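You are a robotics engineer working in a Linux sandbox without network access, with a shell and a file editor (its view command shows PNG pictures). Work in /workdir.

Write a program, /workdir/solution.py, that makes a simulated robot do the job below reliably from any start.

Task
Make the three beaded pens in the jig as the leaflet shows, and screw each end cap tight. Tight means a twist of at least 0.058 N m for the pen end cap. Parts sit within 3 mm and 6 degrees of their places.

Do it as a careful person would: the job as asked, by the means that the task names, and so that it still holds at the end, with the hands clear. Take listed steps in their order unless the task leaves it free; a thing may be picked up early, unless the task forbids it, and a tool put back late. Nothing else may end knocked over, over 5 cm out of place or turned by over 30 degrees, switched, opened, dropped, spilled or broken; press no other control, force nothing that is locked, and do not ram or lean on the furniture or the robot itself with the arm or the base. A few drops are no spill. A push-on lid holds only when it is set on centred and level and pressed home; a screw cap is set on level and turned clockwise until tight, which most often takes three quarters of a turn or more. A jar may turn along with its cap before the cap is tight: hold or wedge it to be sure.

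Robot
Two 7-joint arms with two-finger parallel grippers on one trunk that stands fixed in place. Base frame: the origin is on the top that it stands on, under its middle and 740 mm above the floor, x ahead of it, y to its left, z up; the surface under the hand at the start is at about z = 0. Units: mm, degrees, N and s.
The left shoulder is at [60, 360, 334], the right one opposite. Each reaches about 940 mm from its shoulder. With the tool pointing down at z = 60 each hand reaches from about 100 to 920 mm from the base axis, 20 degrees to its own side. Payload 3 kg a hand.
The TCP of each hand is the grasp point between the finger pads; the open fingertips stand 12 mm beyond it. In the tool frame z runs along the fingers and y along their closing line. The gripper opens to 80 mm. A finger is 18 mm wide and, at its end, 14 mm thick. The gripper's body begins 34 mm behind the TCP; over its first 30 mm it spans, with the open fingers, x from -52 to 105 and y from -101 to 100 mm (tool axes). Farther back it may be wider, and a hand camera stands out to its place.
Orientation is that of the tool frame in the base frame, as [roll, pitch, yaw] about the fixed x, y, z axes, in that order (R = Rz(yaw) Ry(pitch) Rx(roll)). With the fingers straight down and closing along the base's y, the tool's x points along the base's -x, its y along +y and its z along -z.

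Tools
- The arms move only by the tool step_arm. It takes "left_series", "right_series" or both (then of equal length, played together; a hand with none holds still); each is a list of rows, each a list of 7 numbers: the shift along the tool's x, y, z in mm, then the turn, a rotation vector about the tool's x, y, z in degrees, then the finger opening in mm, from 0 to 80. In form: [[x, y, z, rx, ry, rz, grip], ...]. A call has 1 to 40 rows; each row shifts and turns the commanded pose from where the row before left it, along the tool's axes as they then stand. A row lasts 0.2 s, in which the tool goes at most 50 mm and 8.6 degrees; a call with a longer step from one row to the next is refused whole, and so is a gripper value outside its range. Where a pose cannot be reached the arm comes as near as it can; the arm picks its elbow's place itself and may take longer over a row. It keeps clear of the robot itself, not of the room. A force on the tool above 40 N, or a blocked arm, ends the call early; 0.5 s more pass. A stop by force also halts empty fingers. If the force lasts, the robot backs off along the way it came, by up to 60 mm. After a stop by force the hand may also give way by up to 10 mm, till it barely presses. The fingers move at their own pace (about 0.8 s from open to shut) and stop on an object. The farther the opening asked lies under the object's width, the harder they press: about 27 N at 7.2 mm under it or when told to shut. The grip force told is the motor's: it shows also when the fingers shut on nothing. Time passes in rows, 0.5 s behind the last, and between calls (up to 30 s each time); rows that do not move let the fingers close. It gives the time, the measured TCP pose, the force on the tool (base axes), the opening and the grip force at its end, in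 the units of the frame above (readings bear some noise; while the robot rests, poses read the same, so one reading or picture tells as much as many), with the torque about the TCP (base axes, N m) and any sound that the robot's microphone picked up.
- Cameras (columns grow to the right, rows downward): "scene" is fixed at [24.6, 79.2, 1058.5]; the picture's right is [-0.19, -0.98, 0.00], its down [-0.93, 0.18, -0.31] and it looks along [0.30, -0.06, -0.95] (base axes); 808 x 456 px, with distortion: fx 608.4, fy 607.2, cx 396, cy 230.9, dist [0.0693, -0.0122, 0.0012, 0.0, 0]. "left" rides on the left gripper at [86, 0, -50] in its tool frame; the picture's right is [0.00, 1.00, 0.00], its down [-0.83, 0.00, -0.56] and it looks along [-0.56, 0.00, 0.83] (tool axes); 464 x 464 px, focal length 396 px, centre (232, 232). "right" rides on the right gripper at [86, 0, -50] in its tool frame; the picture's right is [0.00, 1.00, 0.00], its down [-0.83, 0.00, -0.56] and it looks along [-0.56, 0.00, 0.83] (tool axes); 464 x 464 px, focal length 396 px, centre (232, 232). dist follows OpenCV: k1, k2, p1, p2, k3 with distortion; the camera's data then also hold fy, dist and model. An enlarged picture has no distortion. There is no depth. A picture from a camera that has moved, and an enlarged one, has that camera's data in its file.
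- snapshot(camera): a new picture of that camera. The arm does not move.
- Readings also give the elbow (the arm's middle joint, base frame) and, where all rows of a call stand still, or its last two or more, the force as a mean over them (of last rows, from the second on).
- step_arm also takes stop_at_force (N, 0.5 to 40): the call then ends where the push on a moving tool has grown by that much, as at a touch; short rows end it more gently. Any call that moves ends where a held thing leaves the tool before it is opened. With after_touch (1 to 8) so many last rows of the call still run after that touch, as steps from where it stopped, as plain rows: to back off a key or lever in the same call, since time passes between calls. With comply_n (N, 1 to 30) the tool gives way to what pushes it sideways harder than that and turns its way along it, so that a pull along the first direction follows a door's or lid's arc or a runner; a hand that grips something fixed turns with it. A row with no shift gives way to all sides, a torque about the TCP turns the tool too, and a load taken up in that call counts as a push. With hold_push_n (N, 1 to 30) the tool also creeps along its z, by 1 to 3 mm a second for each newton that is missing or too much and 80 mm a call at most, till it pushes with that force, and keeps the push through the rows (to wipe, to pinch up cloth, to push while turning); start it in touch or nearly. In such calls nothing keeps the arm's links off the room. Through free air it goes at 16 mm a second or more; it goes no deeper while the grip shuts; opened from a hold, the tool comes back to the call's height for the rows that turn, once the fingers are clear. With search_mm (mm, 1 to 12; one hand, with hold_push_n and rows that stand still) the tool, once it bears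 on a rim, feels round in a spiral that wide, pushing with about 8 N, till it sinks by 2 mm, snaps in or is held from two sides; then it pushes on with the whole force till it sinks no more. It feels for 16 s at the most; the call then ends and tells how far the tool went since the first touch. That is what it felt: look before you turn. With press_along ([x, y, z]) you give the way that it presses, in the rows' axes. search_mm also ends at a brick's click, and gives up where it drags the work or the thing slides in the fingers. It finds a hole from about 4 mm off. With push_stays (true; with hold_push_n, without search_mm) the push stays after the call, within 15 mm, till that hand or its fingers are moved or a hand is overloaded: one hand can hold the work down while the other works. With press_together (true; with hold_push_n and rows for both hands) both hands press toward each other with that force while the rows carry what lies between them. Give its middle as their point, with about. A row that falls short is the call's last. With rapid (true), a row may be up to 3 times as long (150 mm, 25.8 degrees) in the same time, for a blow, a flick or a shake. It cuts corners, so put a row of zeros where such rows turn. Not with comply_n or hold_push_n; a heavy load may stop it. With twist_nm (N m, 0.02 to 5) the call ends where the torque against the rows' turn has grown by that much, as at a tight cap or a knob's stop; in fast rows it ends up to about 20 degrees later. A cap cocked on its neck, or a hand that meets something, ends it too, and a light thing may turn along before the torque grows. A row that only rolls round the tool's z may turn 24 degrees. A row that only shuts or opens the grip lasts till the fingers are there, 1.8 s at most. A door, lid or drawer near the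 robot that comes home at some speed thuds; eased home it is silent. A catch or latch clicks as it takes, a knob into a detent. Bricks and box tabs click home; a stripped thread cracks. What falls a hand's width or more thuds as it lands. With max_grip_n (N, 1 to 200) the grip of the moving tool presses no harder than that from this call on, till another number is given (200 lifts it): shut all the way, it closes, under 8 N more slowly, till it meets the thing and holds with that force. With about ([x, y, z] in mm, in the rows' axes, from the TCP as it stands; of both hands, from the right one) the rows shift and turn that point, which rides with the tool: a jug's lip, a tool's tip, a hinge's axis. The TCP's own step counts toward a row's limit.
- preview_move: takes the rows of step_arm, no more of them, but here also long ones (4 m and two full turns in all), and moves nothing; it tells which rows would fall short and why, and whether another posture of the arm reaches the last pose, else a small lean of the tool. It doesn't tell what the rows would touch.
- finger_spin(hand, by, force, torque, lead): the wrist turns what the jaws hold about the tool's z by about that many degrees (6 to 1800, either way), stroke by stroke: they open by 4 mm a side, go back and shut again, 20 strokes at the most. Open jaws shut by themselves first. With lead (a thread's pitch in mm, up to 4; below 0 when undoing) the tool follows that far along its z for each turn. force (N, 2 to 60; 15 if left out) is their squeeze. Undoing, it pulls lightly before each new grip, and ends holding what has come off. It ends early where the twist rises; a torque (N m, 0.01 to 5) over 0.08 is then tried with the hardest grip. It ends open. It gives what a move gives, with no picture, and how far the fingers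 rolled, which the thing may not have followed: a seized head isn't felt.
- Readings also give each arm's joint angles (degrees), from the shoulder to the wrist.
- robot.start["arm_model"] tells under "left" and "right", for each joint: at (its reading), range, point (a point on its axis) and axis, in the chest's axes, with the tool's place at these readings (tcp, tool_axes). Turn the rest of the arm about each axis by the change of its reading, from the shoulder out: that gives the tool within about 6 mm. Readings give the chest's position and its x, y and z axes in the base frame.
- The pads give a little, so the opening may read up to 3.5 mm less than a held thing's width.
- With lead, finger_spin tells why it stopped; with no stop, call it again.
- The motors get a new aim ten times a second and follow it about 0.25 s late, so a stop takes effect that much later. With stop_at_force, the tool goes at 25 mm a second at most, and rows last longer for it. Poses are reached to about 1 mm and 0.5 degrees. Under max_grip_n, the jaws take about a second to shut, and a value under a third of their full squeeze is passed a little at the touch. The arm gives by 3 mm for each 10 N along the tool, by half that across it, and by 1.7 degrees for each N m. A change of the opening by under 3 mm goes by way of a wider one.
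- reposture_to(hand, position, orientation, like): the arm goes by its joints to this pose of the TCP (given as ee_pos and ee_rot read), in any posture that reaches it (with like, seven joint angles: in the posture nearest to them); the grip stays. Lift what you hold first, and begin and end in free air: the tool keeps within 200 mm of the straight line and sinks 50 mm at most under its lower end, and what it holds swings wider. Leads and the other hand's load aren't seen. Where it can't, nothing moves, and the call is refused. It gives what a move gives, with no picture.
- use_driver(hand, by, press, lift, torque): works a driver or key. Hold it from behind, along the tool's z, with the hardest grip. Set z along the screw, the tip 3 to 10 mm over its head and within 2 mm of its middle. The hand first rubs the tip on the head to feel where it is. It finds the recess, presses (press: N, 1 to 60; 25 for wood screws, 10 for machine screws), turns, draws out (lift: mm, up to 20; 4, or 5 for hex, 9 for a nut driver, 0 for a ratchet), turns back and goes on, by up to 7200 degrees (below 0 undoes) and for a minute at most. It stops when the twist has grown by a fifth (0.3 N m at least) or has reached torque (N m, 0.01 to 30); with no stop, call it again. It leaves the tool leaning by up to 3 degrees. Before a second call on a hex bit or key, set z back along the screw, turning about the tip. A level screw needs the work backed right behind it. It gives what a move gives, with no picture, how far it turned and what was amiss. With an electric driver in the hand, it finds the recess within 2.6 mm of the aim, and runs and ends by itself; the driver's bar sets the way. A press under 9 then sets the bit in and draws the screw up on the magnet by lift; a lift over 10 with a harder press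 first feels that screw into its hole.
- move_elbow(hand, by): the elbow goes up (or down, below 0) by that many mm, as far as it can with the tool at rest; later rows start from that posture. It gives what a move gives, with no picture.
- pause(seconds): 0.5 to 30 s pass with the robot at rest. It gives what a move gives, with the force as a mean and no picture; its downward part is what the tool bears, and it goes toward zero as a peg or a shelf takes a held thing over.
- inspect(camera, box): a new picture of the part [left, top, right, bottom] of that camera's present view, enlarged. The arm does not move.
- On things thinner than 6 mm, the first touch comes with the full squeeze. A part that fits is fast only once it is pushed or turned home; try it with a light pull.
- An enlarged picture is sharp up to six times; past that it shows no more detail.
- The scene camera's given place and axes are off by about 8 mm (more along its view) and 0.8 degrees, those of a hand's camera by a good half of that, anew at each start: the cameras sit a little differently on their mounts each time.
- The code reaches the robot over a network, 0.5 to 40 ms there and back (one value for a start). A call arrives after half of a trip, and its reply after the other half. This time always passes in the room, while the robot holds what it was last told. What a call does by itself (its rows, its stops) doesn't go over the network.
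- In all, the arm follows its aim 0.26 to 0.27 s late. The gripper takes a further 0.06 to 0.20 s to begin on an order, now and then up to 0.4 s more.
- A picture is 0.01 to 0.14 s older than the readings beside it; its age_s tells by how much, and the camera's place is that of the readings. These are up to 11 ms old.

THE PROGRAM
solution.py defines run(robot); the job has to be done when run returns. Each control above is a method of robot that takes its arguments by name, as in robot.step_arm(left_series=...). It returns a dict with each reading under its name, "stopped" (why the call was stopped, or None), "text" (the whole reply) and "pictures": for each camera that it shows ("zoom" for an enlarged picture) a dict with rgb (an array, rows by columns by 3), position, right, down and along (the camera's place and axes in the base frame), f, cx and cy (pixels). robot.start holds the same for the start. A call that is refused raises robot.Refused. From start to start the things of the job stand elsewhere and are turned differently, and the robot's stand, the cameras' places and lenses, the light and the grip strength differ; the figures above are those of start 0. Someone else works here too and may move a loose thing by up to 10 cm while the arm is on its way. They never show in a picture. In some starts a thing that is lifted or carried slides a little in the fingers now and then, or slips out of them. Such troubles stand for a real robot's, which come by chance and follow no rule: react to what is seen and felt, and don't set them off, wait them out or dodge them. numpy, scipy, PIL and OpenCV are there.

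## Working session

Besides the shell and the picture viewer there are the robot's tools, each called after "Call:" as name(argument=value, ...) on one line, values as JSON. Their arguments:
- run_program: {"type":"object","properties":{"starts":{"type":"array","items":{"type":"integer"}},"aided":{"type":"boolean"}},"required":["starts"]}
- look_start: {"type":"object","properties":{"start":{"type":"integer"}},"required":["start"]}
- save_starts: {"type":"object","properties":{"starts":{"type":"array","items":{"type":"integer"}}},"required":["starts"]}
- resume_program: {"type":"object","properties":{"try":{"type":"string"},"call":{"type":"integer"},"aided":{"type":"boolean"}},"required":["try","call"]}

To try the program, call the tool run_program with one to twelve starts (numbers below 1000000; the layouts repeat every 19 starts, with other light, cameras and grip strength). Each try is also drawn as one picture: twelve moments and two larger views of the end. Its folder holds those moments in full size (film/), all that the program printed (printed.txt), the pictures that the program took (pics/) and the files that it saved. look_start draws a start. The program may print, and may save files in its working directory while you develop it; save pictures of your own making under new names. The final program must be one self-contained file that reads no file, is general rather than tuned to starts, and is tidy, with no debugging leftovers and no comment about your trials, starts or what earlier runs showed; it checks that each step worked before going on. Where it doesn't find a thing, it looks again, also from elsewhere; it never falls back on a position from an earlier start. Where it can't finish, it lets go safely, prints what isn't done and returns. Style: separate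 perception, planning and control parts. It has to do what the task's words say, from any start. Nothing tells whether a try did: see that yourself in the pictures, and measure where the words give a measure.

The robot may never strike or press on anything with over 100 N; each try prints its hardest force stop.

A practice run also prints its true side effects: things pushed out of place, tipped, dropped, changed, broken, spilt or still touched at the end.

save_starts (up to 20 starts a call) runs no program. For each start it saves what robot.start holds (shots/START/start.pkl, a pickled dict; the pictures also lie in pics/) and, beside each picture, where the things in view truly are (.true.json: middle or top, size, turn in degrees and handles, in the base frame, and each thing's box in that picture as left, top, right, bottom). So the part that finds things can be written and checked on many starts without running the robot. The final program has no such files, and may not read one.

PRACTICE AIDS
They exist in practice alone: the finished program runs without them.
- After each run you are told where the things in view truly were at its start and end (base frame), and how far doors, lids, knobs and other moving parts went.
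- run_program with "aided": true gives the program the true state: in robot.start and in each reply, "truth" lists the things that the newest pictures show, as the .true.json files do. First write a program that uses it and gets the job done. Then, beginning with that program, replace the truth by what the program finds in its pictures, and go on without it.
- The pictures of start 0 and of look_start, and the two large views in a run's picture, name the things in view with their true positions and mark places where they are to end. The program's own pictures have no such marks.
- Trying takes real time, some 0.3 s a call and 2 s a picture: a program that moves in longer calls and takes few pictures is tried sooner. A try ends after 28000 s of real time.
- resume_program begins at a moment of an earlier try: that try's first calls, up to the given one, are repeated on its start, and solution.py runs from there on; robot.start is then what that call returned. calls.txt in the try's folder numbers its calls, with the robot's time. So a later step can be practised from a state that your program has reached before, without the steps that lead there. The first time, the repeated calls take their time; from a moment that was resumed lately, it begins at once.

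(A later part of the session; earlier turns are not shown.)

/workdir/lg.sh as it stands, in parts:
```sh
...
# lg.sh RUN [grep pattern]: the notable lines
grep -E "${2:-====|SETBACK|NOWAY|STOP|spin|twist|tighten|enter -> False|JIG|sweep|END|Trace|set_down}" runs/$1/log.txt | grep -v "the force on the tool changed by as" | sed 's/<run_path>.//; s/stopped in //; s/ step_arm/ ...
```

Call:
run_program(starts=[75,76,77,78,79,80,81,82,83,84], aided=true)

```text
start 75: the program ran to its end; ended at 787 s after 556 calls; force stops 0; side effects: none; picture: runs/029_start75/film.png
truly, at the start (base frame, mm): pen beading jig middle [335.0, 60.0, 24.0], turned -90.0 degrees; pink pen barrel middle [380.0, -175.0, 77.0], turned -90.0 degrees; round green bead middle [260.0, 394.0, 20.0], turned -95.0 degrees; daisy bead middle [425.0, 113.0, 11.0], turned -102.0 degrees; round pink bead middle [258.0, 31.0, 7.0], turned 171.0 degrees; teal pen barrel middle [380.0, -235.0, 77.0], turned -90.0 degrees; round orange bead middle [406.0, 449.0, 8.0], turned -137.0 degrees; wooden barrel bead middle [330.0, 239.0, 19.0], turned -105.0 degrees; round blue bead middle [411.0, 298.0, 15.0], turned -129.0 degrees; black pen barrel middle [380.0, -115.0, 77.0], turned -90.0 degrees; round red bead middle [452.0, 393.0, 7.0], turned 54.0 degrees; gold lantern bead middle [187.0, 44.0, 11.0], turned -54.0 degrees; round purple bead middle [359.0, 276.0, 15.0], turned -11.0 degrees; pen end cap middle [314.0, -79.0, 16.0], turned 95.0 degrees; pen end cap middle [150.0, -124.0, 8.0], turned 125.0 degrees; pen end cap middle [173.0, -224.0, 8.0], turned -129.0 degrees
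truly, at the end (base frame, mm): pen beading jig middle [335.0, 60.0, 24.0], turned -90.0 degrees; pink pen barrel middle [343.0, 120.0, 81.0], turned 154.0 degrees; round green bead middle [260.0, 394.0, 20.0], turned -95.0 degrees; daisy bead middle [199.0, -31.0, 11.0], turned 150.0 degrees; round pink bead middle [258.0, 31.0, 7.0], turned 171.0 degrees; teal pen barrel middle [343.0, 60.0, 81.0], turned 150.0 degrees; round orange bead middle [406.0, 449.0, 8.0], turned -137.0 degrees; wooden barrel bead middle [330.0, 239.0, 19.0], turned -105.0 degrees; round blue bead middle [411.0, 298.0, 15.0], turned -129.0 degrees; black pen barrel middle [343.0, 0.0, 81.0], turned -150.0 degrees; round red bead middle [452.0, 393.0, 7.0], turned 54.0 degrees; gold lantern bead middle [187.0, 44.0, 11.0], turned -54.0 degrees; round purple bead middle [359.0, 276.0, 15.0], turned -11.0 degrees; pen end cap middle [314.0, -78.0, 16.0], turned 95.0 degrees; pen end cap middle [150.0, -124.0, 8.0], turned 125.0 degrees; pen end cap middle [173.0, -224.0, 8.0], turned -129.0 degrees

start 76: the program ran to its end; ended at 1015 s after 669 calls; force stops 2, the hardest at 40 N; side effects: none; picture: runs/029_start76/film.png
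truly, at the start (base frame, mm): pen beading jig middle [335.0, 10.0, 24.0], turned -90.0 degrees; pink pen barrel middle [380.0, -225.0, 77.0], turned -90.0 degrees; round green bead middle [211.0, 199.0, 7.0], turned 166.0 degrees; daisy bead middle [447.0, 333.0, 11.0], turned -155.0 degrees; round pink bead middle [189.0, 296.0, 7.0], turned -101.0 degrees; teal pen barrel middle [380.0, -285.0, 77.0], turned -90.0 degrees; round orange bead middle [220.0, 130.0, 7.0], turned 119.0 degrees; wooden barrel bead middle [195.0, -9.0, 11.0], turned 16.0 degrees; round blue bead middle [344.0, 284.0, 15.0], turned -63.0 degrees; black pen barrel middle [380.0, -165.0, 77.0], turned -90.0 degrees; round red bead middle [390.0, 422.0, 7.0], turned 56.0 degrees; gold lantern bead middle [213.0, 395.0, 11.0], turned -13.0 degrees; round purple bead middle [416.0, 111.0, 7.0], turned -123.0 degrees; pen end cap middle [260.0, 2.0, 8.0], turned -157.0 degrees; pen end cap middle [205.0, -112.0, 8.0], turned 154.0 degrees; pen end cap middle [460.0, -444.0, 8.0], turned 122.0 degrees
truly, at the end (base frame, mm): pen beading jig middle [335.0, 10.0, 24.0], turned -90.0 degrees; pink pen barrel middle [343.0, 70.0, 81.0], turned -90.0 degrees; round green bead middle [211.0, 199.0, 7.0], turned 166.0 degrees; daisy bead middle [447.0, 333.0, 11.0], turned -155.0 degrees; round pink bead middle [189.0, 296.0, 7.0], turned -101.0 degrees; teal pen barrel middle [343.0, 10.0, 81.0], turned -150.0 degrees; round orange bead middle [220.0, 130.0, 7.0], turned 119.0 degrees; wooden barrel bead middle [192.0, -9.0, 11.0], turned 21.0 degrees; round blue bead middle [344.0, 284.0, 15.0], turned -63.0 degrees; black pen barrel middle [343.0, -50.0, 81.0], turned 34.0 degrees; round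 red bead middle [390.0, 422.0, 7.0], turned 56.0 degrees; gold lantern bead middle [213.0, 395.0, 11.0], turned -13.0 degrees; round purple bead middle [416.0, 111.0, 7.0], turned -123.0 degrees; pen end cap middle [260.0, 2.0, 8.0], turned -157.0 degrees; pen end cap middle [205.0, -112.0, 8.0], turned 154.0 degrees; pen end cap middle [460.0, -444.0, 8.0], turned 122.0 degrees

start 77: the program ran to its end; ended at 852 s after 604 calls; force stops 0; side effects: none; picture: runs/029_start77/film.png
truly, at the start (base frame, mm): pen beading jig middle [322.0, 52.0, 24.0], turned -94.0 degrees; pink pen barrel middle [380.0, -175.0, 77.0], turned -90.0 degrees; round green bead middle [233.0, 278.0, 15.0], turned -24.0 degrees; daisy bead middle [342.0, 268.0, 19.0], turned 6.0 degrees; round pink bead middle [419.0, 71.0, 7.0], turned 136.0 degrees; teal pen barrel middle [380.0, -235.0, 77.0], turned -90.0 degrees; round orange bead middle [219.0, 175.0, 7.0], turned -146.0 degrees; wooden barrel bead middle [414.0, 4.0, 11.0], turned 91.0 degrees; round blue bead middle [258.0, 431.0, 15.0], turned -22.0 degrees; black pen barrel middle [380.0, -115.0, 77.0], turned -90.0 degrees; round red bead middle [354.0, 454.0, 15.0], turned -2.0 degrees; gold lantern bead middle [391.0, 382.0, 19.0], turned -154.0 degrees; round purple bead middle [307.0, 176.0, 7.0], turned -88.0 degrees; pen end cap middle [242.0, -81.0, 16.0], turned -104.0 degrees; pen end cap middle [371.0, -272.0, 16.0], turned 158.0 degrees; pen end cap middle [302.0, -326.0, 8.0], turned -132.0 degrees
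truly, at the end (base frame, mm): pen beading jig middle [322.0, 52.0, 24.0], turned -94.0 degrees; pink pen barrel middle [335.0, 112.0, 81.0], turned 86.0 degrees; round green bead middle [233.0, 278.0, 15.0], turned -24.0 degrees; daisy bead middle [342.0, 268.0, 19.0], turned 6.0 degrees; round pink bead middle [419.0, 71.0, 7.0], turned 136.0 degrees; teal pen barrel middle [330.0, 51.0, 81.0], turned -39.0 degrees; round orange bead middle [219.0, 175.0, 7.0], turned -146.0 degrees; wooden barrel bead middle [414.0, 4.0, 11.0], turned 91.0 degrees; round blue bead middle [258.0, 431.0, 15.0], turned -22.0 degrees; black pen barrel middle [326.0, -8.0, 81.0], turned -152.0 degrees; round red bead middle [354.0, 454.0, 15.0], turned -2.0 degrees; gold lantern bead middle [391.0, 382.0, 19.0], turned -154.0 degrees; round purple bead middle [307.0, 176.0, 7.0], turned -88.0 degrees; pen end cap middle [242.0, -81.0, 16.0], turned -104.0 degrees; pen end cap middle [371.0, -272.0, 16.0], turned 158.0 degrees; pen end cap middle [302.0, -326.0, 8.0], turned -132.0 degrees

start 78: the program ran to its end; ended at 763 s after 530 calls; force stops 0; side effects: none; picture: runs/029_start78/film.png
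truly, at the start (base frame, mm): pen beading jig middle [239.0, -44.0, 24.0], turned 103.0 degrees; pink pen barrel middle [380.0, -275.0, 77.0], turned -90.0 degrees; round green bead middle [292.0, 343.0, 7.0], turned 24.0 degrees; daisy bead middle [198.0, 188.0, 11.0], turned -161.0 degrees; round pink bead middle [339.0, -41.0, 7.0], turned -174.0 degrees; teal pen barrel middle [380.0, -335.0, 77.0], turned -90.0 degrees; round orange bead middle [196.0, 289.0, 7.0], turned -39.0 degrees; wooden barrel bead middle [209.0, 134.0, 11.0], turned 65.0 degrees; round blue bead middle [424.0, -6.0, 7.0], turned -27.0 degrees; black pen barrel middle [380.0, -215.0, 77.0], turned -90.0 degrees; round red bead middle [239.0, 377.0, 7.0], turned -77.0 degrees; gold lantern bead middle [180.0, 242.0, 11.0], turned -114.0 degrees; round purple bead middle [373.0, 251.0, 15.0], turned 62.0 degrees; pen end cap middle [396.0, -81.0, 8.0], turned -123.0 degrees; pen end cap middle [304.0, -253.0, 16.0], turned 103.0 degrees; pen end cap middle [534.0, -363.0, 8.0], turned 38.0 degrees
truly, at the end (base frame, mm): pen beading jig middle [239.0, -44.0, 24.0], turned 103.0 degrees; pink pen barrel middle [245.0, -104.0, 81.0], turned 99.0 degrees; round green bead middle [292.0, 343.0, 7.0], turned 24.0 degrees; daisy bead middle [198.0, 188.0, 11.0], turned -161.0 degrees; round pink bead middle [339.0, -41.0, 7.0], turned -174.0 degrees; teal pen barrel middle [231.0, -46.0, 81.0], turned -77.0 degrees; round orange bead middle [196.0, 289.0, 7.0], turned -39.0 degrees; wooden barrel bead middle [209.0, 134.0, 11.0], turned 65.0 degrees; round blue bead middle [424.0, -6.0, 7.0], turned -27.0 degrees; black pen barrel middle [217.0, 12.0, 81.0], turned -131.0 degrees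; round red bead middle [239.0, 377.0, 7.0], turned -77.0 degrees; gold lantern bead middle [180.0, 242.0, 11.0], turned -114.0 degrees; round purple bead middle [373.0, 251.0, 15.0], turned 62.0 degrees; pen end cap middle [396.0, -81.0, 8.0], turned -123.0 degrees; pen end cap middle [304.0, -253.0, 16.0], turned 103.0 degrees; pen end cap middle [534.0, -363.0, 8.0], turned 38.0 degrees

start 79: the program ran to its end; ended at 307 s after 255 calls; force stops 0; side effects: none; picture: runs/029_start79/film.png
truly, at the start (base frame, mm): pen beading jig middle [327.0, -45.0, 24.0], turned -86.0 degrees; pink pen barrel middle [330.0, -275.0, 77.0], turned -90.0 degrees; round green bead middle [425.0, 302.0, 7.0], turned -62.0 degrees; daisy bead middle [334.0, 246.0, 19.0], turned -99.0 degrees; round pink bead middle [408.0, 247.0, 7.0], turned -139.0 degrees; teal pen barrel middle [330.0, -335.0, 77.0], turned -90.0 degrees; round orange bead middle [255.0, 20.0, 7.0], turned 11.0 degrees; wooden barrel bead middle [212.0, -122.0, 11.0], turned -165.0 degrees; round blue bead middle [301.0, 174.0, 15.0], turned 177.0 degrees; black pen barrel middle [330.0, -215.0, 77.0], turned -90.0 degrees; round red bead middle [376.0, 152.0, 15.0], turned 110.0 degrees; gold lantern bead middle [145.0, 142.0, 11.0], turned 116.0 degrees; round purple bead middle [133.0, -5.0, 7.0], turned -152.0 degrees; pen end cap middle [229.0, -156.0, 8.0], turned -103.0 degrees; pen end cap middle [103.0, -226.0, 8.0], turned 12.0 degrees; pen end cap middle [271.0, -428.0, 8.0], turned -98.0 degrees
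truly, at the end (base frame, mm): pen beading jig middle [351.0, -19.0, 24.0], turned -88.0 degrees; pink pen barrel middle [411.0, -198.0, 6.0], turned 0.0 degrees; round green bead middle [425.0, 302.0, 7.0], turned -62.0 degrees; daisy bead middle [334.0, 246.0, 19.0], turned -99.0 degrees; round pink bead middle [408.0, 247.0, 7.0], turned -139.0 degrees; teal pen barrel middle [330.0, -335.0, 77.0], turned -90.0 degrees; round orange bead middle [255.0, 20.0, 7.0], turned 11.0 degrees; wooden barrel bead middle [212.0, -122.0, 11.0], turned -165.0 degrees; round blue bead middle [301.0, 174.0, 15.0], turned 177.0 degrees; black pen barrel middle [330.0, -215.0, 77.0], turned -90.0 degrees; round red bead middle [376.0, 152.0, 15.0], turned 110.0 degrees; gold lantern bead middle [145.0, 142.0, 11.0], turned 116.0 degrees; round purple bead middle [133.0, -5.0, 7.0], turned -152.0 degrees; pen end cap middle [229.0, -156.0, 8.0], turned -103.0 degrees; pen end cap middle [103.0, -226.0, 8.0], turned 12.0 degrees; pen end cap middle [271.0, -428.0, 8.0], turned -98.0 degrees

start 80: the program ran to its end; ended at 813 s after 607 calls; force stops 0; side effects: none; picture: runs/029_start80/film.png
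truly, at the start (base frame, mm): pen beading jig middle [279.0, 71.0, 24.0], turned 93.0 degrees; pink pen barrel middle [380.0, -175.0, 77.0], turned -90.0 degrees; round green bead middle [392.0, 273.0, 15.0], turned -45.0 degrees; daisy bead middle [204.0, 165.0, 11.0], turned 27.0 degrees; round pink bead middle [361.0, 482.0, 7.0], turned -42.0 degrees; round orange bead middle [483.0, 337.0, 8.0], turned -171.0 degrees; wooden barrel bead middle [203.0, 71.0, 11.0], turned -53.0 degrees; round blue bead middle [304.0, 497.0, 7.0], turned -73.0 degrees; black pen barrel middle [380.0, -115.0, 77.0], turned -90.0 degrees; round red bead middle [261.0, 382.0, 16.0], turned -115.0 degrees; gold lantern bead middle [339.0, 345.0, 19.0], turned 107.0 degrees; round purple bead middle [216.0, 273.0, 8.0], turned 72.0 degrees; pen end cap middle [181.0, -43.0, 8.0], turned 48.0 degrees; pen end cap middle [276.0, -114.0, 16.0], turned 87.0 degrees; round yellow bead middle [393.0, 415.0, 20.0], turned -91.0 degrees; beaded pen leaflet middle [573.0, 81.0, 133.0], turned -94.0 degrees
truly, at the end (base frame, mm): pen beading jig middle [279.0, 71.0, 24.0], turned 93.0 degrees; pink pen barrel middle [274.0, 9.0, 81.0], turned 33.0 degrees; round green bead middle [392.0, 273.0, 15.0], turned -45.0 degrees; daisy bead middle [204.0, 165.0, 11.0], turned 27.0 degrees; round pink bead middle [361.0, 482.0, 7.0], turned -42.0 degrees; teal pen barrel middle [271.0, 71.0, 81.0], turned 159.0 degrees; round orange bead middle [483.0, 337.0, 8.0], turned -171.0 degrees; wooden barrel bead middle [203.0, 71.0, 11.0], turned -53.0 degrees; round blue bead middle [304.0, 497.0, 7.0], turned -73.0 degrees; black pen barrel middle [267.0, 130.0, 81.0], turned 153.0 degrees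; round red bead middle [261.0, 382.0, 16.0], turned -115.0 degrees; gold lantern bead middle [339.0, 345.0, 19.0], turned 107.0 degrees; round purple bead middle [216.0, 273.0, 8.0], turned 72.0 degrees; pen end cap middle [181.0, -43.0, 8.0], turned 48.0 degrees; pen end cap middle [276.0, -114.0, 16.0], turned 87.0 degrees; pen end cap middle [387.0, -296.0, 8.0], turned 38.0 degrees

start 81: the program ran to its end; ended at 275 s after 222 calls; force stops 0; side effects: none; picture: runs/029_start81/film.png
truly, at the start (base frame, mm): pen beading jig middle [335.0, 10.0, 24.0], turned -90.0 degrees; pink pen barrel middle [380.0, -225.0, 77.0], turned -90.0 degrees; round green bead middle [248.0, -27.0, 7.0], turned 118.0 degrees; daisy bead middle [238.0, 286.0, 19.0], turned -65.0 degrees; teal pen barrel middle [380.0, -285.0, 77.0], turned -90.0 degrees; round orange bead middle [206.0, 38.0, 7.0], turned 170.0 degrees; wooden barrel bead middle [214.0, 209.0, 11.0], turned -97.0 degrees; round blue bead middle [413.0, 91.0, 7.0], turned 40.0 degrees; black pen barrel middle [380.0, -165.0, 77.0], turned -90.0 degrees; round red bead middle [266.0, 194.0, 15.0], turned 92.0 degrees; gold lantern bead middle [312.0, 185.0, 19.0], turned 146.0 degrees; round purple bead middle [195.0, 116.0, 7.0], turned -87.0 degrees; pen end cap middle [255.0, 10.0, 8.0], turned 58.0 degrees; pen end cap middle [353.0, -365.0, 8.0], turned 111.0 degrees; pen end cap middle [491.0, -317.0, 8.0], turned -68.0 degrees; beaded pen leaflet middle [550.0, 31.0, 133.0], turned -91.0 degrees
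truly, at the end (base frame, mm): pen beading jig middle [335.0, 10.0, 24.0], turned -90.0 degrees; pink pen barrel middle [394.0, 10.0, 6.0], turned 4.0 degrees; round green bead middle [248.0, -27.0, 7.0], turned 118.0 degrees; daisy bead middle [238.0, 286.0, 19.0], turned -65.0 degrees; teal pen barrel middle [380.0, -285.0, 77.0], turned -90.0 degrees; round orange bead middle [206.0, 38.0, 7.0], turned 170.0 degrees; wooden barrel bead middle [214.0, 209.0, 11.0], turned -97.0 degrees; round blue bead middle [413.0, 91.0, 7.0], turned 40.0 degrees; black pen barrel middle [380.0, -165.0, 77.0], turned -90.0 degrees; round red bead middle [266.0, 194.0, 15.0], turned 92.0 degrees; gold lantern bead middle [312.0, 185.0, 19.0], turned 146.0 degrees; round purple bead middle [195.0, 116.0, 7.0], turned -87.0 degrees; pen end cap middle [255.0, 10.0, 8.0], turned 58.0 degrees; pen end cap middle [353.0, -365.0, 8.0], turned 111.0 degrees; beaded pen leaflet middle [550.0, 31.0, 133.0], turned -91.0 degrees; pen barrel board middle [335.0, -225.0, 19.0], turned -90.0 degrees

start 82: the program ran to its end; ended at 1449 s after 776 calls; force stops 0; side effects: none; picture: runs/029_start82/film.png
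truly, at the start (base frame, mm): pen beading jig middle [335.0, -40.0, 24.0], turned -90.0 degrees; pink pen barrel middle [380.0, -275.0, 77.0], turned -90.0 degrees; round green bead middle [477.0, 289.0, 7.0], turned -118.0 degrees; daisy bead middle [224.0, 118.0, 19.0], turned -169.0 degrees; round pink bead middle [407.0, -74.0, 7.0], turned 145.0 degrees; teal pen barrel middle [380.0, -335.0, 77.0], turned -90.0 degrees; round orange bead middle [401.0, 226.0, 15.0], turned -115.0 degrees; wooden barrel bead middle [303.0, 238.0, 19.0], turned -29.0 degrees; round blue bead middle [403.0, 11.0, 7.0], turned -125.0 degrees; black pen barrel middle [380.0, -215.0, 77.0], turned -90.0 degrees; gold lantern bead middle [306.0, 369.0, 11.0], turned 83.0 degrees; round purple bead middle [237.0, -8.0, 7.0], turned 86.0 degrees; pen end cap middle [332.0, -238.0, 16.0], turned 143.0 degrees; pen end cap middle [202.0, -314.0, 8.0], turned 88.0 degrees; pen end cap middle [456.0, -402.0, 8.0], turned -7.0 degrees; beaded pen leaflet middle [564.0, -39.0, 133.0], turned -94.0 degrees
truly, at the end (base frame, mm): pen beading jig middle [335.0, -40.0, 24.0], turned -90.0 degrees; pink pen barrel middle [343.0, 20.0, 81.0], turned -34.0 degrees; round green bead middle [477.0, 289.0, 7.0], turned -118.0 degrees; daisy bead middle [224.0, 118.0, 19.0], turned -169.0 degrees; round pink bead middle [407.0, -74.0, 7.0], turned 145.0 degrees; teal pen barrel middle [434.0, -112.0, 6.0], turned 159.0 degrees; round orange bead middle [401.0, 226.0, 15.0], turned -115.0 degrees; wooden barrel bead middle [303.0, 238.0, 19.0], turned -29.0 degrees; round blue bead middle [403.0, 11.0, 7.0], turned -125.0 degrees; black pen barrel middle [343.0, -100.0, 81.0], turned -89.0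 degrees; gold lantern bead middle [306.0, 369.0, 11.0], turned 83.0 degrees; round purple bead middle [237.0, -8.0, 7.0], turned 86.0 degrees; pen end cap middle [336.0, -239.0, 16.0], turned 142.0 degrees; pen end cap middle [202.0, -314.0, 8.0], turned 88.0 degrees; pen end cap middle [456.0, -402.0, 8.0], turned -7.0 degrees

start 83: the program ran to its end; ended at 323 s after 251 calls; force stops 0; side effects: none; picture: runs/029_start83/film.png
truly, at the start (base frame, mm): pen beading jig middle [285.0, -90.0, 24.0], turned -90.0 degrees; pink pen barrel middle [330.0, -325.0, 77.0], turned -90.0 degrees; daisy bead middle [310.0, 343.0, 11.0], turned 122.0 degrees; round pink bead middle [200.0, -150.0, 7.0], turned -52.0 degrees; teal pen barrel middle [330.0, -385.0, 77.0], turned -90.0 degrees; round orange bead middle [372.0, -31.0, 7.0], turned -7.0 degrees; round blue bead middle [204.0, 316.0, 7.0], turned 46.0 degrees; black pen barrel middle [330.0, -265.0, 77.0], turned -90.0 degrees; gold lantern bead middle [325.0, 97.0, 19.0], turned -67.0 degrees; round purple bead middle [426.0, 180.0, 7.0], turned 66.0 degrees; pen end cap middle [193.0, -294.0, 16.0], turned 171.0 degrees; pen end cap middle [502.0, -370.0, 8.0], turned -58.0 degrees; beaded pen leaflet middle [504.0, -84.0, 133.0], turned -87.0 degrees; pen barrel board middle [285.0, -325.0, 19.0], turned -90.0 degrees; round yellow bead middle [345.0, 249.0, 20.0], turned -90.0 degrees
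truly, at the end (base frame, mm): pen beading jig middle [285.0, -90.0, 24.0], turned -90.0 degrees; pink pen barrel middle [239.0, -202.0, 6.0], turned -169.0 degrees; daisy bead middle [310.0, 343.0, 11.0], turned 122.0 degrees; round pink bead middle [200.0, -150.0, 7.0], turned -52.0 degrees; teal pen barrel middle [330.0, -385.0, 77.0], turned -90.0 degrees; round blue bead middle [204.0, 316.0, 7.0], turned 46.0 degrees; black pen barrel middle [330.0, -265.0, 77.0], turned -90.0 degrees; pen end cap middle [128.0, -168.0, 8.0], turned -104.0 degrees; pen end cap middle [193.0, -294.0, 16.0], turned 171.0 degrees; pen end cap middle [502.0, -370.0, 8.0], turned -58.0 degrees; pen barrel board middle [285.0, -325.0, 19.0], turned -90.0 degrees; beaded pen leaflet middle [504.0, -84.0, 133.0], turned -87.0 degrees; round black bead middle [225.0, 137.0, 20.0], turned -90.0 degrees; bead peg board middle [285.0, 165.0, 13.0], turned -90.0 degrees

start 84: the program ran to its end; ended at 1591 s after 677 calls; force stops 0; side effects: none; picture: runs/029_start84/film.png
truly, at the start (base frame, mm): pen beading jig middle [281.0, -36.0, 24.0], turned 98.0 degrees; pink pen barrel middle [380.0, -275.0, 77.0], turned -90.0 degrees; round green bead middle [296.0, 101.0, 15.0], turned 18.0 degrees; daisy bead middle [247.0, 69.0, 11.0], turned -83.0 degrees; round pink bead middle [378.0, -61.0, 7.0], turned -71.0 degrees; teal pen barrel middle [380.0, -335.0, 77.0], turned -90.0 degrees; round orange bead middle [220.0, 170.0, 7.0], turned -130.0 degrees; wooden barrel bead middle [219.0, 329.0, 11.0], turned -3.0 degrees; round blue bead middle [397.0, 379.0, 8.0], turned 7.0 degrees; black pen barrel middle [380.0, -215.0, 77.0], turned -90.0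 degrees; round red bead middle [199.0, 46.0, 7.0], turned -155.0 degrees; gold lantern bead middle [329.0, 395.0, 11.0], turned 2.0 degrees; round purple bead middle [191.0, -31.0, 7.0], turned -22.0 degrees; pen end cap middle [362.0, -120.0, 8.0], turned -72.0 degrees; pen end cap middle [191.0, -281.0, 8.0], turned -152.0 degrees; pen end cap middle [324.0, -351.0, 16.0], turned 16.0 degrees
truly, at the end (base frame, mm): pen beading jig middle [281.0, -36.0, 24.0], turned 98.0 degrees; pink pen barrel middle [281.0, -97.0, 81.0], turned -21.0 degrees; round green bead middle [296.0, 101.0, 15.0], turned 18.0 degrees; daisy bead middle [385.0, 45.0, 11.0], turned -70.0 degrees; round pink bead middle [378.0, -61.0, 7.0], turned -71.0 degrees; teal pen barrel middle [262.0, -26.0, 96.0], turned -142.0 degrees; round orange bead middle [220.0, 170.0, 7.0], turned -130.0 degrees; wooden barrel bead middle [219.0, 329.0, 11.0], turned -3.0 degrees; round blue bead middle [397.0, 379.0, 8.0], turned 7.0 degrees; black pen barrel middle [355.0, -80.0, 6.0], turned -100.0 degrees; gold lantern bead middle [329.0, 395.0, 11.0], turned 2.0 degrees; pen end cap middle [361.0, -117.0, 8.0], turned -77.0 degrees; pen end cap middle [191.0, -281.0, 8.0], turned -152.0 degrees; pen end cap middle [324.0, -351.0, 16.0], turned 17.0 degrees; beaded pen leaflet middle [568.0, -41.0, 133.0], turned -93.0 degrees; pen barrel board middle [335.0, -275.0, 19.0], turned -90.0 degrees
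```

```bash
cd /workdir; for s in 79 81 83; do tail -8 runs/029_start$s/log.txt | cut -c1-200; done; for s in 75 76 77 78 80 82 84; do echo "--- $s"; grep -E "XP|SETBACK|NOWAY|STOP|set_down|approach|enter ->|END" runs/029_start$s/log.txt | grep -v "changed by as" | sed 's/<run_path>.//; s/ q \[.*//; s/stopped in //' | cut -c1-150 | head -42; done
```

```text
    reply = self.call("step_arm", **{f"{self.name}_series": self.rows(part, self.opening)}, **options)
  File "solution.py", line 2473, in _call2
    r = _call(self, control, **k); _D['calls'] += 1; _D['t'] = r.get('time', _D['t'])
  File "solution.py", line 1629, in call
    raise Setback(f"the robot refused: {refusal}") from None
<run_path>.Setback: the robot refused: 122.018772255077 is not a number from 0 to 80

 204   307 END real 518 cpu 70
    reply = self.call("step_arm", **{f"{self.name}_series": self.rows(part, self.opening)}, **options)
  File "solution.py", line 2473, in _call2
    r = _call(self, control, **k); _D['calls'] += 1; _D['t'] = r.get('time', _D['t'])
  File "solution.py", line 1629, in call
    raise Setback(f"the robot refused: {refusal}") from None
<run_path>.Setback: the robot refused: 88.00214910959863 is not a number from 0 to 80

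 176   274 END real 458 cpu 64
    reply = self.call("step_arm", **{f"{self.name}_series": self.rows(part, self.opening)}, **options)
  File "solution.py", line 2473, in _call2
    r = _call(self, control, **k); _D['calls'] += 1; _D['t'] = r.get('time', _D['t'])
  File "solution.py", line 1629, in call
    raise Setback(f"the robot refused: {refusal}") from None
<run_path>.Setback: the robot refused: 88.01050160160287 is not a number from 0 to 80

 202   318 END real 480 cpu 70
--- 75
 131   207  approach -> left [424.9 112.9  14.4] yaw -11 tilt 0 cost 10.1 direct False at [0. 0. 3.]
 143   228  set_down -> [199.1 -30.8  55. ] yaw -120 tilt -0
 148   242  approach -> left [ 380.1 -175.3  121.1] yaw -90 tilt 0 cost 1.1 direct True at [ 0. -0. 44.]
 168   269   STOP left step_arm  {'heard': 'thud'} [373.1 -33.  217.9] F [0.3, -0.4, 0.1]
 169   271 XP DROP [373.5 -32.6  59.3]
 194   315  approach -> left [ 335.9 -105.6   24.3] yaw -126 tilt 24 cost 4.0 direct True at [31.3 -0.  25.9]
 227   366  enter -> True [0.3 0.  0.8] F [-0.5, 0.9, 1.6]
 233   376 XP RESULT pink True
 238   388  approach -> left [ 379.9 -235.3  121.1] yaw -135 tilt 0 cost 1.4 direct True at [-0.1  0.  44. ]
 254   410 XP DROP [ 380.4 -210.3   81.8]
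 280   458  approach -> right [ 376.3 -265.7   88.1] yaw 89 tilt 0 cost 3.0 direct True at [-29.7  -0.   31.3]
 313   510  enter -> True [0.2 1.  0.6] F [0.1, 0.1, 0.6]
 319   519 XP RESULT teal True
 324   532  approach -> right [ 379.8 -114.9  121.4] yaw 105 tilt 0 cost 0.7 direct True at [-0.1 -0.  44. ]
 337   552 XP DROP [356.1 -11.9  52.8]
 364   608  approach -> right [405.3 -15.5  13.7] yaw 135 tilt 0 cost 13.9 direct False at [40.   0.   8.5]
 383   639  set_down -> [234.1 125.   53.4] yaw 30 tilt -0
 390   661  approach -> right [165.1  84.1  13.7] yaw 210 tilt 0 cost 12.6 direct False at [41.  -0.   8.9]
 408   691  set_down -> [235.4 126.1  55.5] yaw 30 tilt -0
 415   716  approach -> right [233.7 125.8  13.7] yaw 30 tilt 0 cost 6.3 direct True at [41.  -0.   8.8]
 450   768  enter -> True [-0.5  1.2  1. ] F [0.9, -0.2, 0.5]
 456   779 XP RESULT black True
 457   787 END real 1063 cpu 145
--- 76
 131   206  approach -> left [ 380.3 -224.9  121.3] yaw -90 tilt 0 cost 1.3 direct True at [ 0.  0. 44.]
 151   232   STOP left step_arm  {'heard': 'thud, thud'} [ 361.6 -168.4  233.9] F [-0.4, -0.3, 0.3]
 152   234 XP DROP [ 360.8 -166.5   70.2]
 177   282  approach -> left [ 358.2 -312.5   23.3] yaw -90 tilt 12 cost 19.3 direct False at [55.1  0.  22. ]
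 199   315  set_down -> [265.6 -88.9  53.5] yaw -30 tilt 12
 206   340  approach -> left [250.2 -82.   13.7] yaw -30 tilt 0 cost 4.6 direct True at [41. -0.  8.]
 235   385  enter -> True [-0.7 -1.5  0.6] F [0.6, -0.4, 0.2]
 241   396 XP RESULT pink True
 248   419  approach -> right [ 380.5 -284.9  120.3] yaw 59 tilt 0 cost 1.3 direct True at [-0.  0. 44.]
 269   448 XP DROP [ 360.1 -117.8   64. ]
 296   513  approach -> right [ 404.2 -118.1   21.7] yaw 85 tilt 0 cost 16.6 direct False at [7.9 0.  7.5]
 314   542  set_down -> [199.2  71.5  93.8] yaw 90 tilt 35
 322   570  approach -> right [194.3  21.9  13.7] yaw 107 tilt 0 cost 6.2 direct True at [-24.   -0.    8.1]
 336   592 recover SETBACK Setback: as it is held, it cannot be put on
 339   599   STOP right step_arm  {'heard': 'thud'} [406.3  -4.2 226.9] F [0.3, -0.2, 0.5]
 366   655  approach -> right [447.7 -29.1  13.7] yaw -1 tilt 0 cost 10.2 direct False at [40.8 -0.  -0.8]
 370   660   STOP right step_arm row 1 (right hand): the force on the tool passed its limit at 40 N (the readings are from after the stop); the comman
 379   679  set_down -> [234.5  78.3  56.8] yaw 30 tilt -12
 387   714  approach -> right [234.9  80.7  13.7] yaw 211 tilt 0 cost 5.4 direct True at [-41.    0.    7.7]
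 423   768  enter -> True [0.3 0.7 1.6] F [-0.4, -1.1, 0.7]
 429   778 XP RESULT teal True
 436   806  approach -> right [ 380.1 -165.2  121.3] yaw 60 tilt 0 cost 0.9 direct True at [-0. -0. 44.]
 457   833 XP DROP [352.3 -58.2  54.9]
 483   886  approach -> left [ 352.9 -108.6   15.3] yaw -105 tilt 12 cost 14.6 direct False at [0.2 0.  4.6]
 502   914  set_down -> [207.6 -61.9  59.2] yaw -150 tilt 12
 509   942  approach -> left [205.9 -62.9  13.7] yaw -150 tilt 0 cost 7.1 direct True at [5.  0.  8.7]
 521   954   STOP left step_arm row 12 (left hand): the force on the tool passed its limit at 40 N (the readings are from after the stop); the command
 541   991  enter -> True [-0.7 -0.3  0.4] F [-0.4, 0.2, -0.3]
 547  1003 XP RESULT black True
 549  1015 END real 1223 cpu 190
--- 77
 131   202  approach -> left [ 379.8 -175.3  120.8] yaw -120 tilt 0 cost 1.1 direct True at [-0.1 -0.  44. ]
 149   226   STOP left step_arm  {'heard': 'thud, thud'} [350.7 -74.7 237.2] F [0.6, 0.3, -0.4]
 150   228 XP DROP [351.  -74.4  65.2]
 177   286  approach -> right [ 307.2 -148.2   21.7] yaw 63 tilt 0 cost 8.2 direct True at [ 5.  -0.   8.3]
 254   394  enter -> False [ 1.2 -2.3 38.5] F [0.3, 0.2, -0.6]
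 259   402 recover SETBACK Setback: as it is held, it cannot be put on
 265   416  set_down -> [198.5  94.   56.1] yaw 119 tilt 0
 273   441  approach -> right [223.   55.3  13.7] yaw 119 tilt 0 cost 4.8 direct True at [-41.   -0.    8.2]
 311   501  enter -> True [ 3.3  2.1 -0.2] F [1.3, -0.9, 0.7]
 317   513 XP RESULT pink True
 322   526  approach -> right [ 379.8 -235.   120.3] yaw 75 tilt 0 cost 1.1 direct True at [ 0.  0. 44.]
 343   556 XP DROP [338.   38.5  48.9]
 370   612  approach -> right [261.2  32.6  20.8] yaw 180 tilt 12 cost 4.2 direct True at [38.4 -0.  11.6]
 405   662  enter -> True [-0.2  0.4  0.7] F [0.3, 1.4, 0.6]
 411   673 XP RESULT teal True
 418   701  approach -> right [ 380.1 -114.9  120.3] yaw 105 tilt 0 cost 0.7 direct True at [ 0.1  0.  44. ]
 439   728 XP DROP [375.5 -83.   64.5]
 465   778  approach -> left [ 423.  -131.7   21.7] yaw -224 tilt 0 cost 7.5 direct True at [ 5.  -0.   7.7]
 498   829  enter -> True [-0.   0.3  0.9] F [0.0, 0.3, 1.2]
 504   840 XP RESULT black True
 506   852 END real 1082 cpu 135
--- 78
 132   212  approach -> right [ 379.9 -274.8  120.4] yaw 75 tilt 0 cost 1.2 direct True at [-0.  0. 44.]
 146   232 XP DROP [ 348.7 -248.1   76.6]
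 172   282  approach -> left [ 298.8 -141.8   16. ] yaw -50 tilt 0 cost 6.4 direct True at [-38.   0.   3.]
 214   344  enter -> True [ 1.8 -1.5 -0.2] F [-0.5, 0.3, 1.6]
 220   355 XP RESULT pink True
 226   376  approach -> right [ 379.7 -334.9  120.8] yaw 60 tilt 0 cost 1.7 direct True at [-0.  0. 44.]
 247   404 XP DROP [ 284.2 -131.4   62.4]
 273   461  approach -> left [ 317.8 -212.4   21.7] yaw -28 tilt 0 cost 11.6 direct False at [24.  -0.   7.8]
 295   495  set_down -> [328.4   3.3  52.6] yaw -150 tilt -0
 302   520  approach -> left [314.9  -4.2  13.7] yaw -150 tilt 0 cost 4.6 direct True at [41.  0.  8.]
 335   574  enter -> True [ 2.1  1.3 -0.2] F [-0.3, 0.0, 1.5]
 341   585 XP RESULT teal True
 346   598  approach -> left [ 379.8 -214.9  121.3] yaw -90 tilt 0 cost 1.3 direct True at [ 0. -0. 44.]
 367   627 XP DROP [219.8  28.6  51.8]
 394   686  approach -> left [207.3  43.9  42.6] yaw -82 tilt 0 cost 4.9 direct True at [21.8 -0.  13. ]
 429   742  enter -> True [ 0.4  0.5 -0.2] F [0.3, 1.0, 1.3]
 435   753 XP RESULT black True
 437   763 END real 979 cpu 127
--- 80
 131   200  approach -> left [ 381.1 -174.9  120.2] yaw -75 tilt 0 cost 1.1 direct True at [ 0.1 -0.  44. ]
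 152   228 XP DROP [ 355.5 -128.5   65.6]
 177   271  approach -> left [356.4 -51.4  16.3] yaw -90 tilt -24 cost 5.9 direct True at [8.2 0.  3.1]
 200   298   NOWAY left [275.6  11.3 238. ] yaw -210 tilt 0 -> [270.2  14.1 149.7] yaw -206 tilt 73 [  42  -16   17  151    7   44 -157]
 211   323  enter -> True [-0.8 -0.6  0.7] F [0.4, 0.2, 1.6]
 217   335 XP RESULT pink True
 222   348  approach -> left [ 381.2 -234.6  120.9] yaw -75 tilt 0 cost 1.4 direct True at [ 0.1 -0.  44. ]
 235   370 XP DROP [282.8  23.7  45.6]
 261   426  approach -> right [333.9 -53.6  20.7] yaw 105 tilt 0 cost 5.4 direct True at [-41.    0.    2.8]
 348   542  enter -> False [ 0.6 -0.7 38.9] F [-0.1, 0.7, 0.3]
 411   630  enter -> False [ 0.5 -0.7 38.9] F [-0.3, 0.4, -0.6]
 426   658  enter -> True [ 0.  -0.1 -0.2] F [-0.5, -1.3, 0.5]
 432   669 XP RESULT teal True
 437   681  approach -> right [ 380.9 -114.4  121.3] yaw 52 tilt 0 cost 0.7 direct True at [-0.2 -0.  44. ]
 457   707   STOP right step_arm  {'heard': 'thud'} [311.5  52.2 242.5] F [0.6, -0.3, 0.7]
 458   710 XP DROP [311.2  51.9  62.1]
 484   752  approach -> left [413.7 125.1  13.7] yaw -139 tilt 0 cost 6.3 direct True at [-24.   -0.    8.4]
 511   795  enter -> True [0.3 0.7 0.3] F [0.1, -0.9, 1.3]
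 517   806 XP RESULT black True
 518   813 END real 1078 cpu 121
--- 82
 132   209  approach -> right [ 379.4 -274.4  120.6] yaw 41 tilt 0 cost 1.2 direct True at [ 0.1 -0.  44. ]
 150   234   STOP right step_arm  {'heard': 'thud, thud'} [343.1  33.3 205.1] F [1.4, -0.1, -0.8]
 151   237 XP DROP [342.4  33.5  50.8]
 176   276  approach -> right [343.5  90.1  21.7] yaw 220 tilt 0 cost 6.7 direct True at [-23.9  -0.    6.3]
 209   324  enter -> True [1.7 0.6 0.3] F [-1.0, -1.1, 0.9]
 215   334 XP RESULT pink True
 222   359  approach -> right [ 379.2 -334.5  121.1] yaw 53 tilt 0 cost 1.8 direct True at [ 0.1  0.  44. ]
 242   385   STOP right step_arm  {'heard': 'thud'} [ 356.2 -179.5  212.4] F [-0.2, 0.2, -0.5]
 243   387 XP DROP [ 354.2 -180.6   74.1]
 269   460  approach -> left [439.  -89.3  13.7] yaw -20 tilt 0 cost 18.7 direct False at [ -2.2 -23.9   7.3]
 281   473 recover SETBACK Setback: the fingers met something
 290   522  approach -> left [439.1 -88.7  14.3] yaw -20 tilt -4 cost 21.9 direct False at [ -1.7 -24.    8.7]
 302   534 recover SETBACK Setback: the fingers met something
 313   591  approach -> right [441.1 -89.4  16.7] yaw 160 tilt 36 cost 24.6 direct False at [-5.9 23.9  8.9]
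 325   603 recover SETBACK Setback: the fingers met something
 334   644  approach -> right [437.8 -87.6  14.3] yaw -20 tilt 4 cost 22.6 direct False at [ -3.  -24.    8.2]
 343   654 recover SETBACK Setback: the fingers met something
 352   700  approach -> right [438.  -87.7  13.7] yaw -20 tilt 0 cost 18.9 direct False at [ -2.4 -24.    8. ]
 364   713 recover SETBACK Setback: the fingers met something
 373   761  approach -> right [440.7 -88.7  14.3] yaw -20 tilt -4 cost 21.1 direct False at [  1.1 -24.    8.6]
 381   770 recover SETBACK Setback: the fingers met something
 390   816  approach -> right [441.3 -88.9  16.5] yaw 160 tilt 28 cost 24.0 direct False at [-6. 24.  9.]
 402   829 recover SETBACK Setback: the fingers met something
 411   874  approach -> right [437.8 -88.1  14.3] yaw -20 tilt 4 cost 21.5 direct False at [ -2.9 -24.    7.7]
 418   882 recover SETBACK Setback: the fingers met something
 427   932  approach -> right [438.  -88.2  13.7] yaw -20 tilt 0 cost 18.8 direct False at [ -2.3 -24.    7.8]
 439   945 recover SETBACK Setback: the fingers met something
 448   999  approach -> right [440.7 -88.9  14.3] yaw -20 tilt -4 cost 20.6 direct False at [  1.2 -24.    8.2]
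 455  1006 recover SETBACK Setback: the fingers met something
 463  1036 recover SETBACK Setback: no way to grip it was found
 472  1096  approach -> right [437.9 -87.9  13.7] yaw -20 tilt 0 cost 17.9 direct False at [ -2.3 -24.    7.7]
 484  1109 recover SETBACK Setback: the fingers met something
 486  1114 XP RESULT teal False
 491  1126  approach -> right [ 379.3 -214.6  121. ] yaw 45 tilt 0 cost 1.1 direct True at [ 0.1  0.  44. ]
 511  1152   STOP right step_arm  {'heard': 'thud'} [ 362.8 -186.4  242.8] F [0.2, 0.1, 0.6]
 512  1154 XP DROP [ 364.2 -187.5   68.4]
 540  1228  approach -> right [ 358.8 -229.6   21.7] yaw -10 tilt 0 cost 19.7 direct False at [-0.2 -5.   9.8]
 549  1238 recover SETBACK Setback: the fingers met something
 558  1276  approach -> right [ 356.8 -229.6   21.7] yaw 170 tilt 0 cost 20.2 direct False at [0.2 5.  9.9]
 570  1289 recover SETBACK Setback: the fingers met something
 581  1331  approach -> left [ 345.5 -296.    21.7] yaw -105 tilt 0 cost 16.9 direct False at [61.   0.   8.6]
 596  1356  set_down -> [ 205.3 -194.4   53.2] yaw -90 tilt 0
--- 84
 131   209  approach -> right [246.7  67.9  13.8] yaw 98 tilt 0 cost 9.3 direct False at [0. 0. 3.]
 143   228  set_down -> [379.6  45.   52.6] yaw 60 tilt -0
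 148   242  approach -> right [ 380.1 -275.6  120.8] yaw 75 tilt 0 cost 1.2 direct True at [ 0.  0. 44.]
 168   266   STOP right step_arm  {'heard': 'thud, thud'} [ 349.4 -220.7  227.1] F [-0.1, 0.1, 0.5]
 169   268 XP DROP [ 348.6 -220.9   68.6]
 197   335  approach -> right [ 408.2 -106.2   13.7] yaw 34 tilt 0 cost 5.6 direct True at [41. -0.  8.]
 230   383  enter -> True [0.6 0.6 0.4] F [-0.3, 0.4, 1.4]
 236   393 XP RESULT pink True
 241   405  approach -> right [ 380.2 -335.7  121. ] yaw 44 tilt 0 cost 1.7 direct True at [ 0. -0. 44.]
 261   432   STOP right step_arm  {'heard': 'thud, thud'} [286.5 -41.3 244.1] F [0.2, -0.6, 0.8]
 262   435 XP DROP [285.8 -40.7  54.5]
 290   498  approach -> left [366.3   7.9  13.7] yaw -120 tilt 0 cost 6.9 direct True at [-41.  -0.   8.]
 307   518 recover SETBACK Setback: it sticks to its board
 318   564  approach -> left [368.9  10.8  15.3] yaw -108 tilt -12 cost 7.0 direct True at [-38.4   0.   17.7]
 387   658   STOP left step_arm row 6 (left hand): the held thing left the tool; the commanded pose is now the measured one {} [282.3 -40.6 140.6] F [
 387   658 recover SETBACK Dropped: it slipped out of the fingers
 416   724 recover SETBACK Setback: no way to grip it was found
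 424   796 recover SETBACK Setback: no way to grip it was found
 433   880 recover SETBACK Setback: no way to grip it was found
 441   954 recover SETBACK Setback: no way to grip it was found
 450  1039 recover SETBACK Setback: no way to grip it was found
 458  1112 recover SETBACK Setback: no way to grip it was found
 467  1199 recover SETBACK Setback: no way to grip it was found
 475  1272 recover SETBACK Setback: no way to grip it was found
 484  1359 recover SETBACK Setback: no way to grip it was found
 492  1431 recover SETBACK Setback: no way to grip it was found
 494  1466 XP RESULT teal False
 500  1490  approach -> left [ 380.1 -215.8  120.9] yaw -124 tilt 0 cost 1.3 direct True at [-0.  0. 44.]
 520  1514   STOP left step_arm  {'heard': 'thud'} [ 345.6 -140.9  237.2] F [0.3, -0.5, 0.1]
 521  1516 XP DROP [ 346.2 -140.8   86. ]
 547  1577 recover SETBACK Setback: the robot refused: 87.99613122746186 is not a number from 0 to 80
 547  1577 END real 2360 cpu 1044
```

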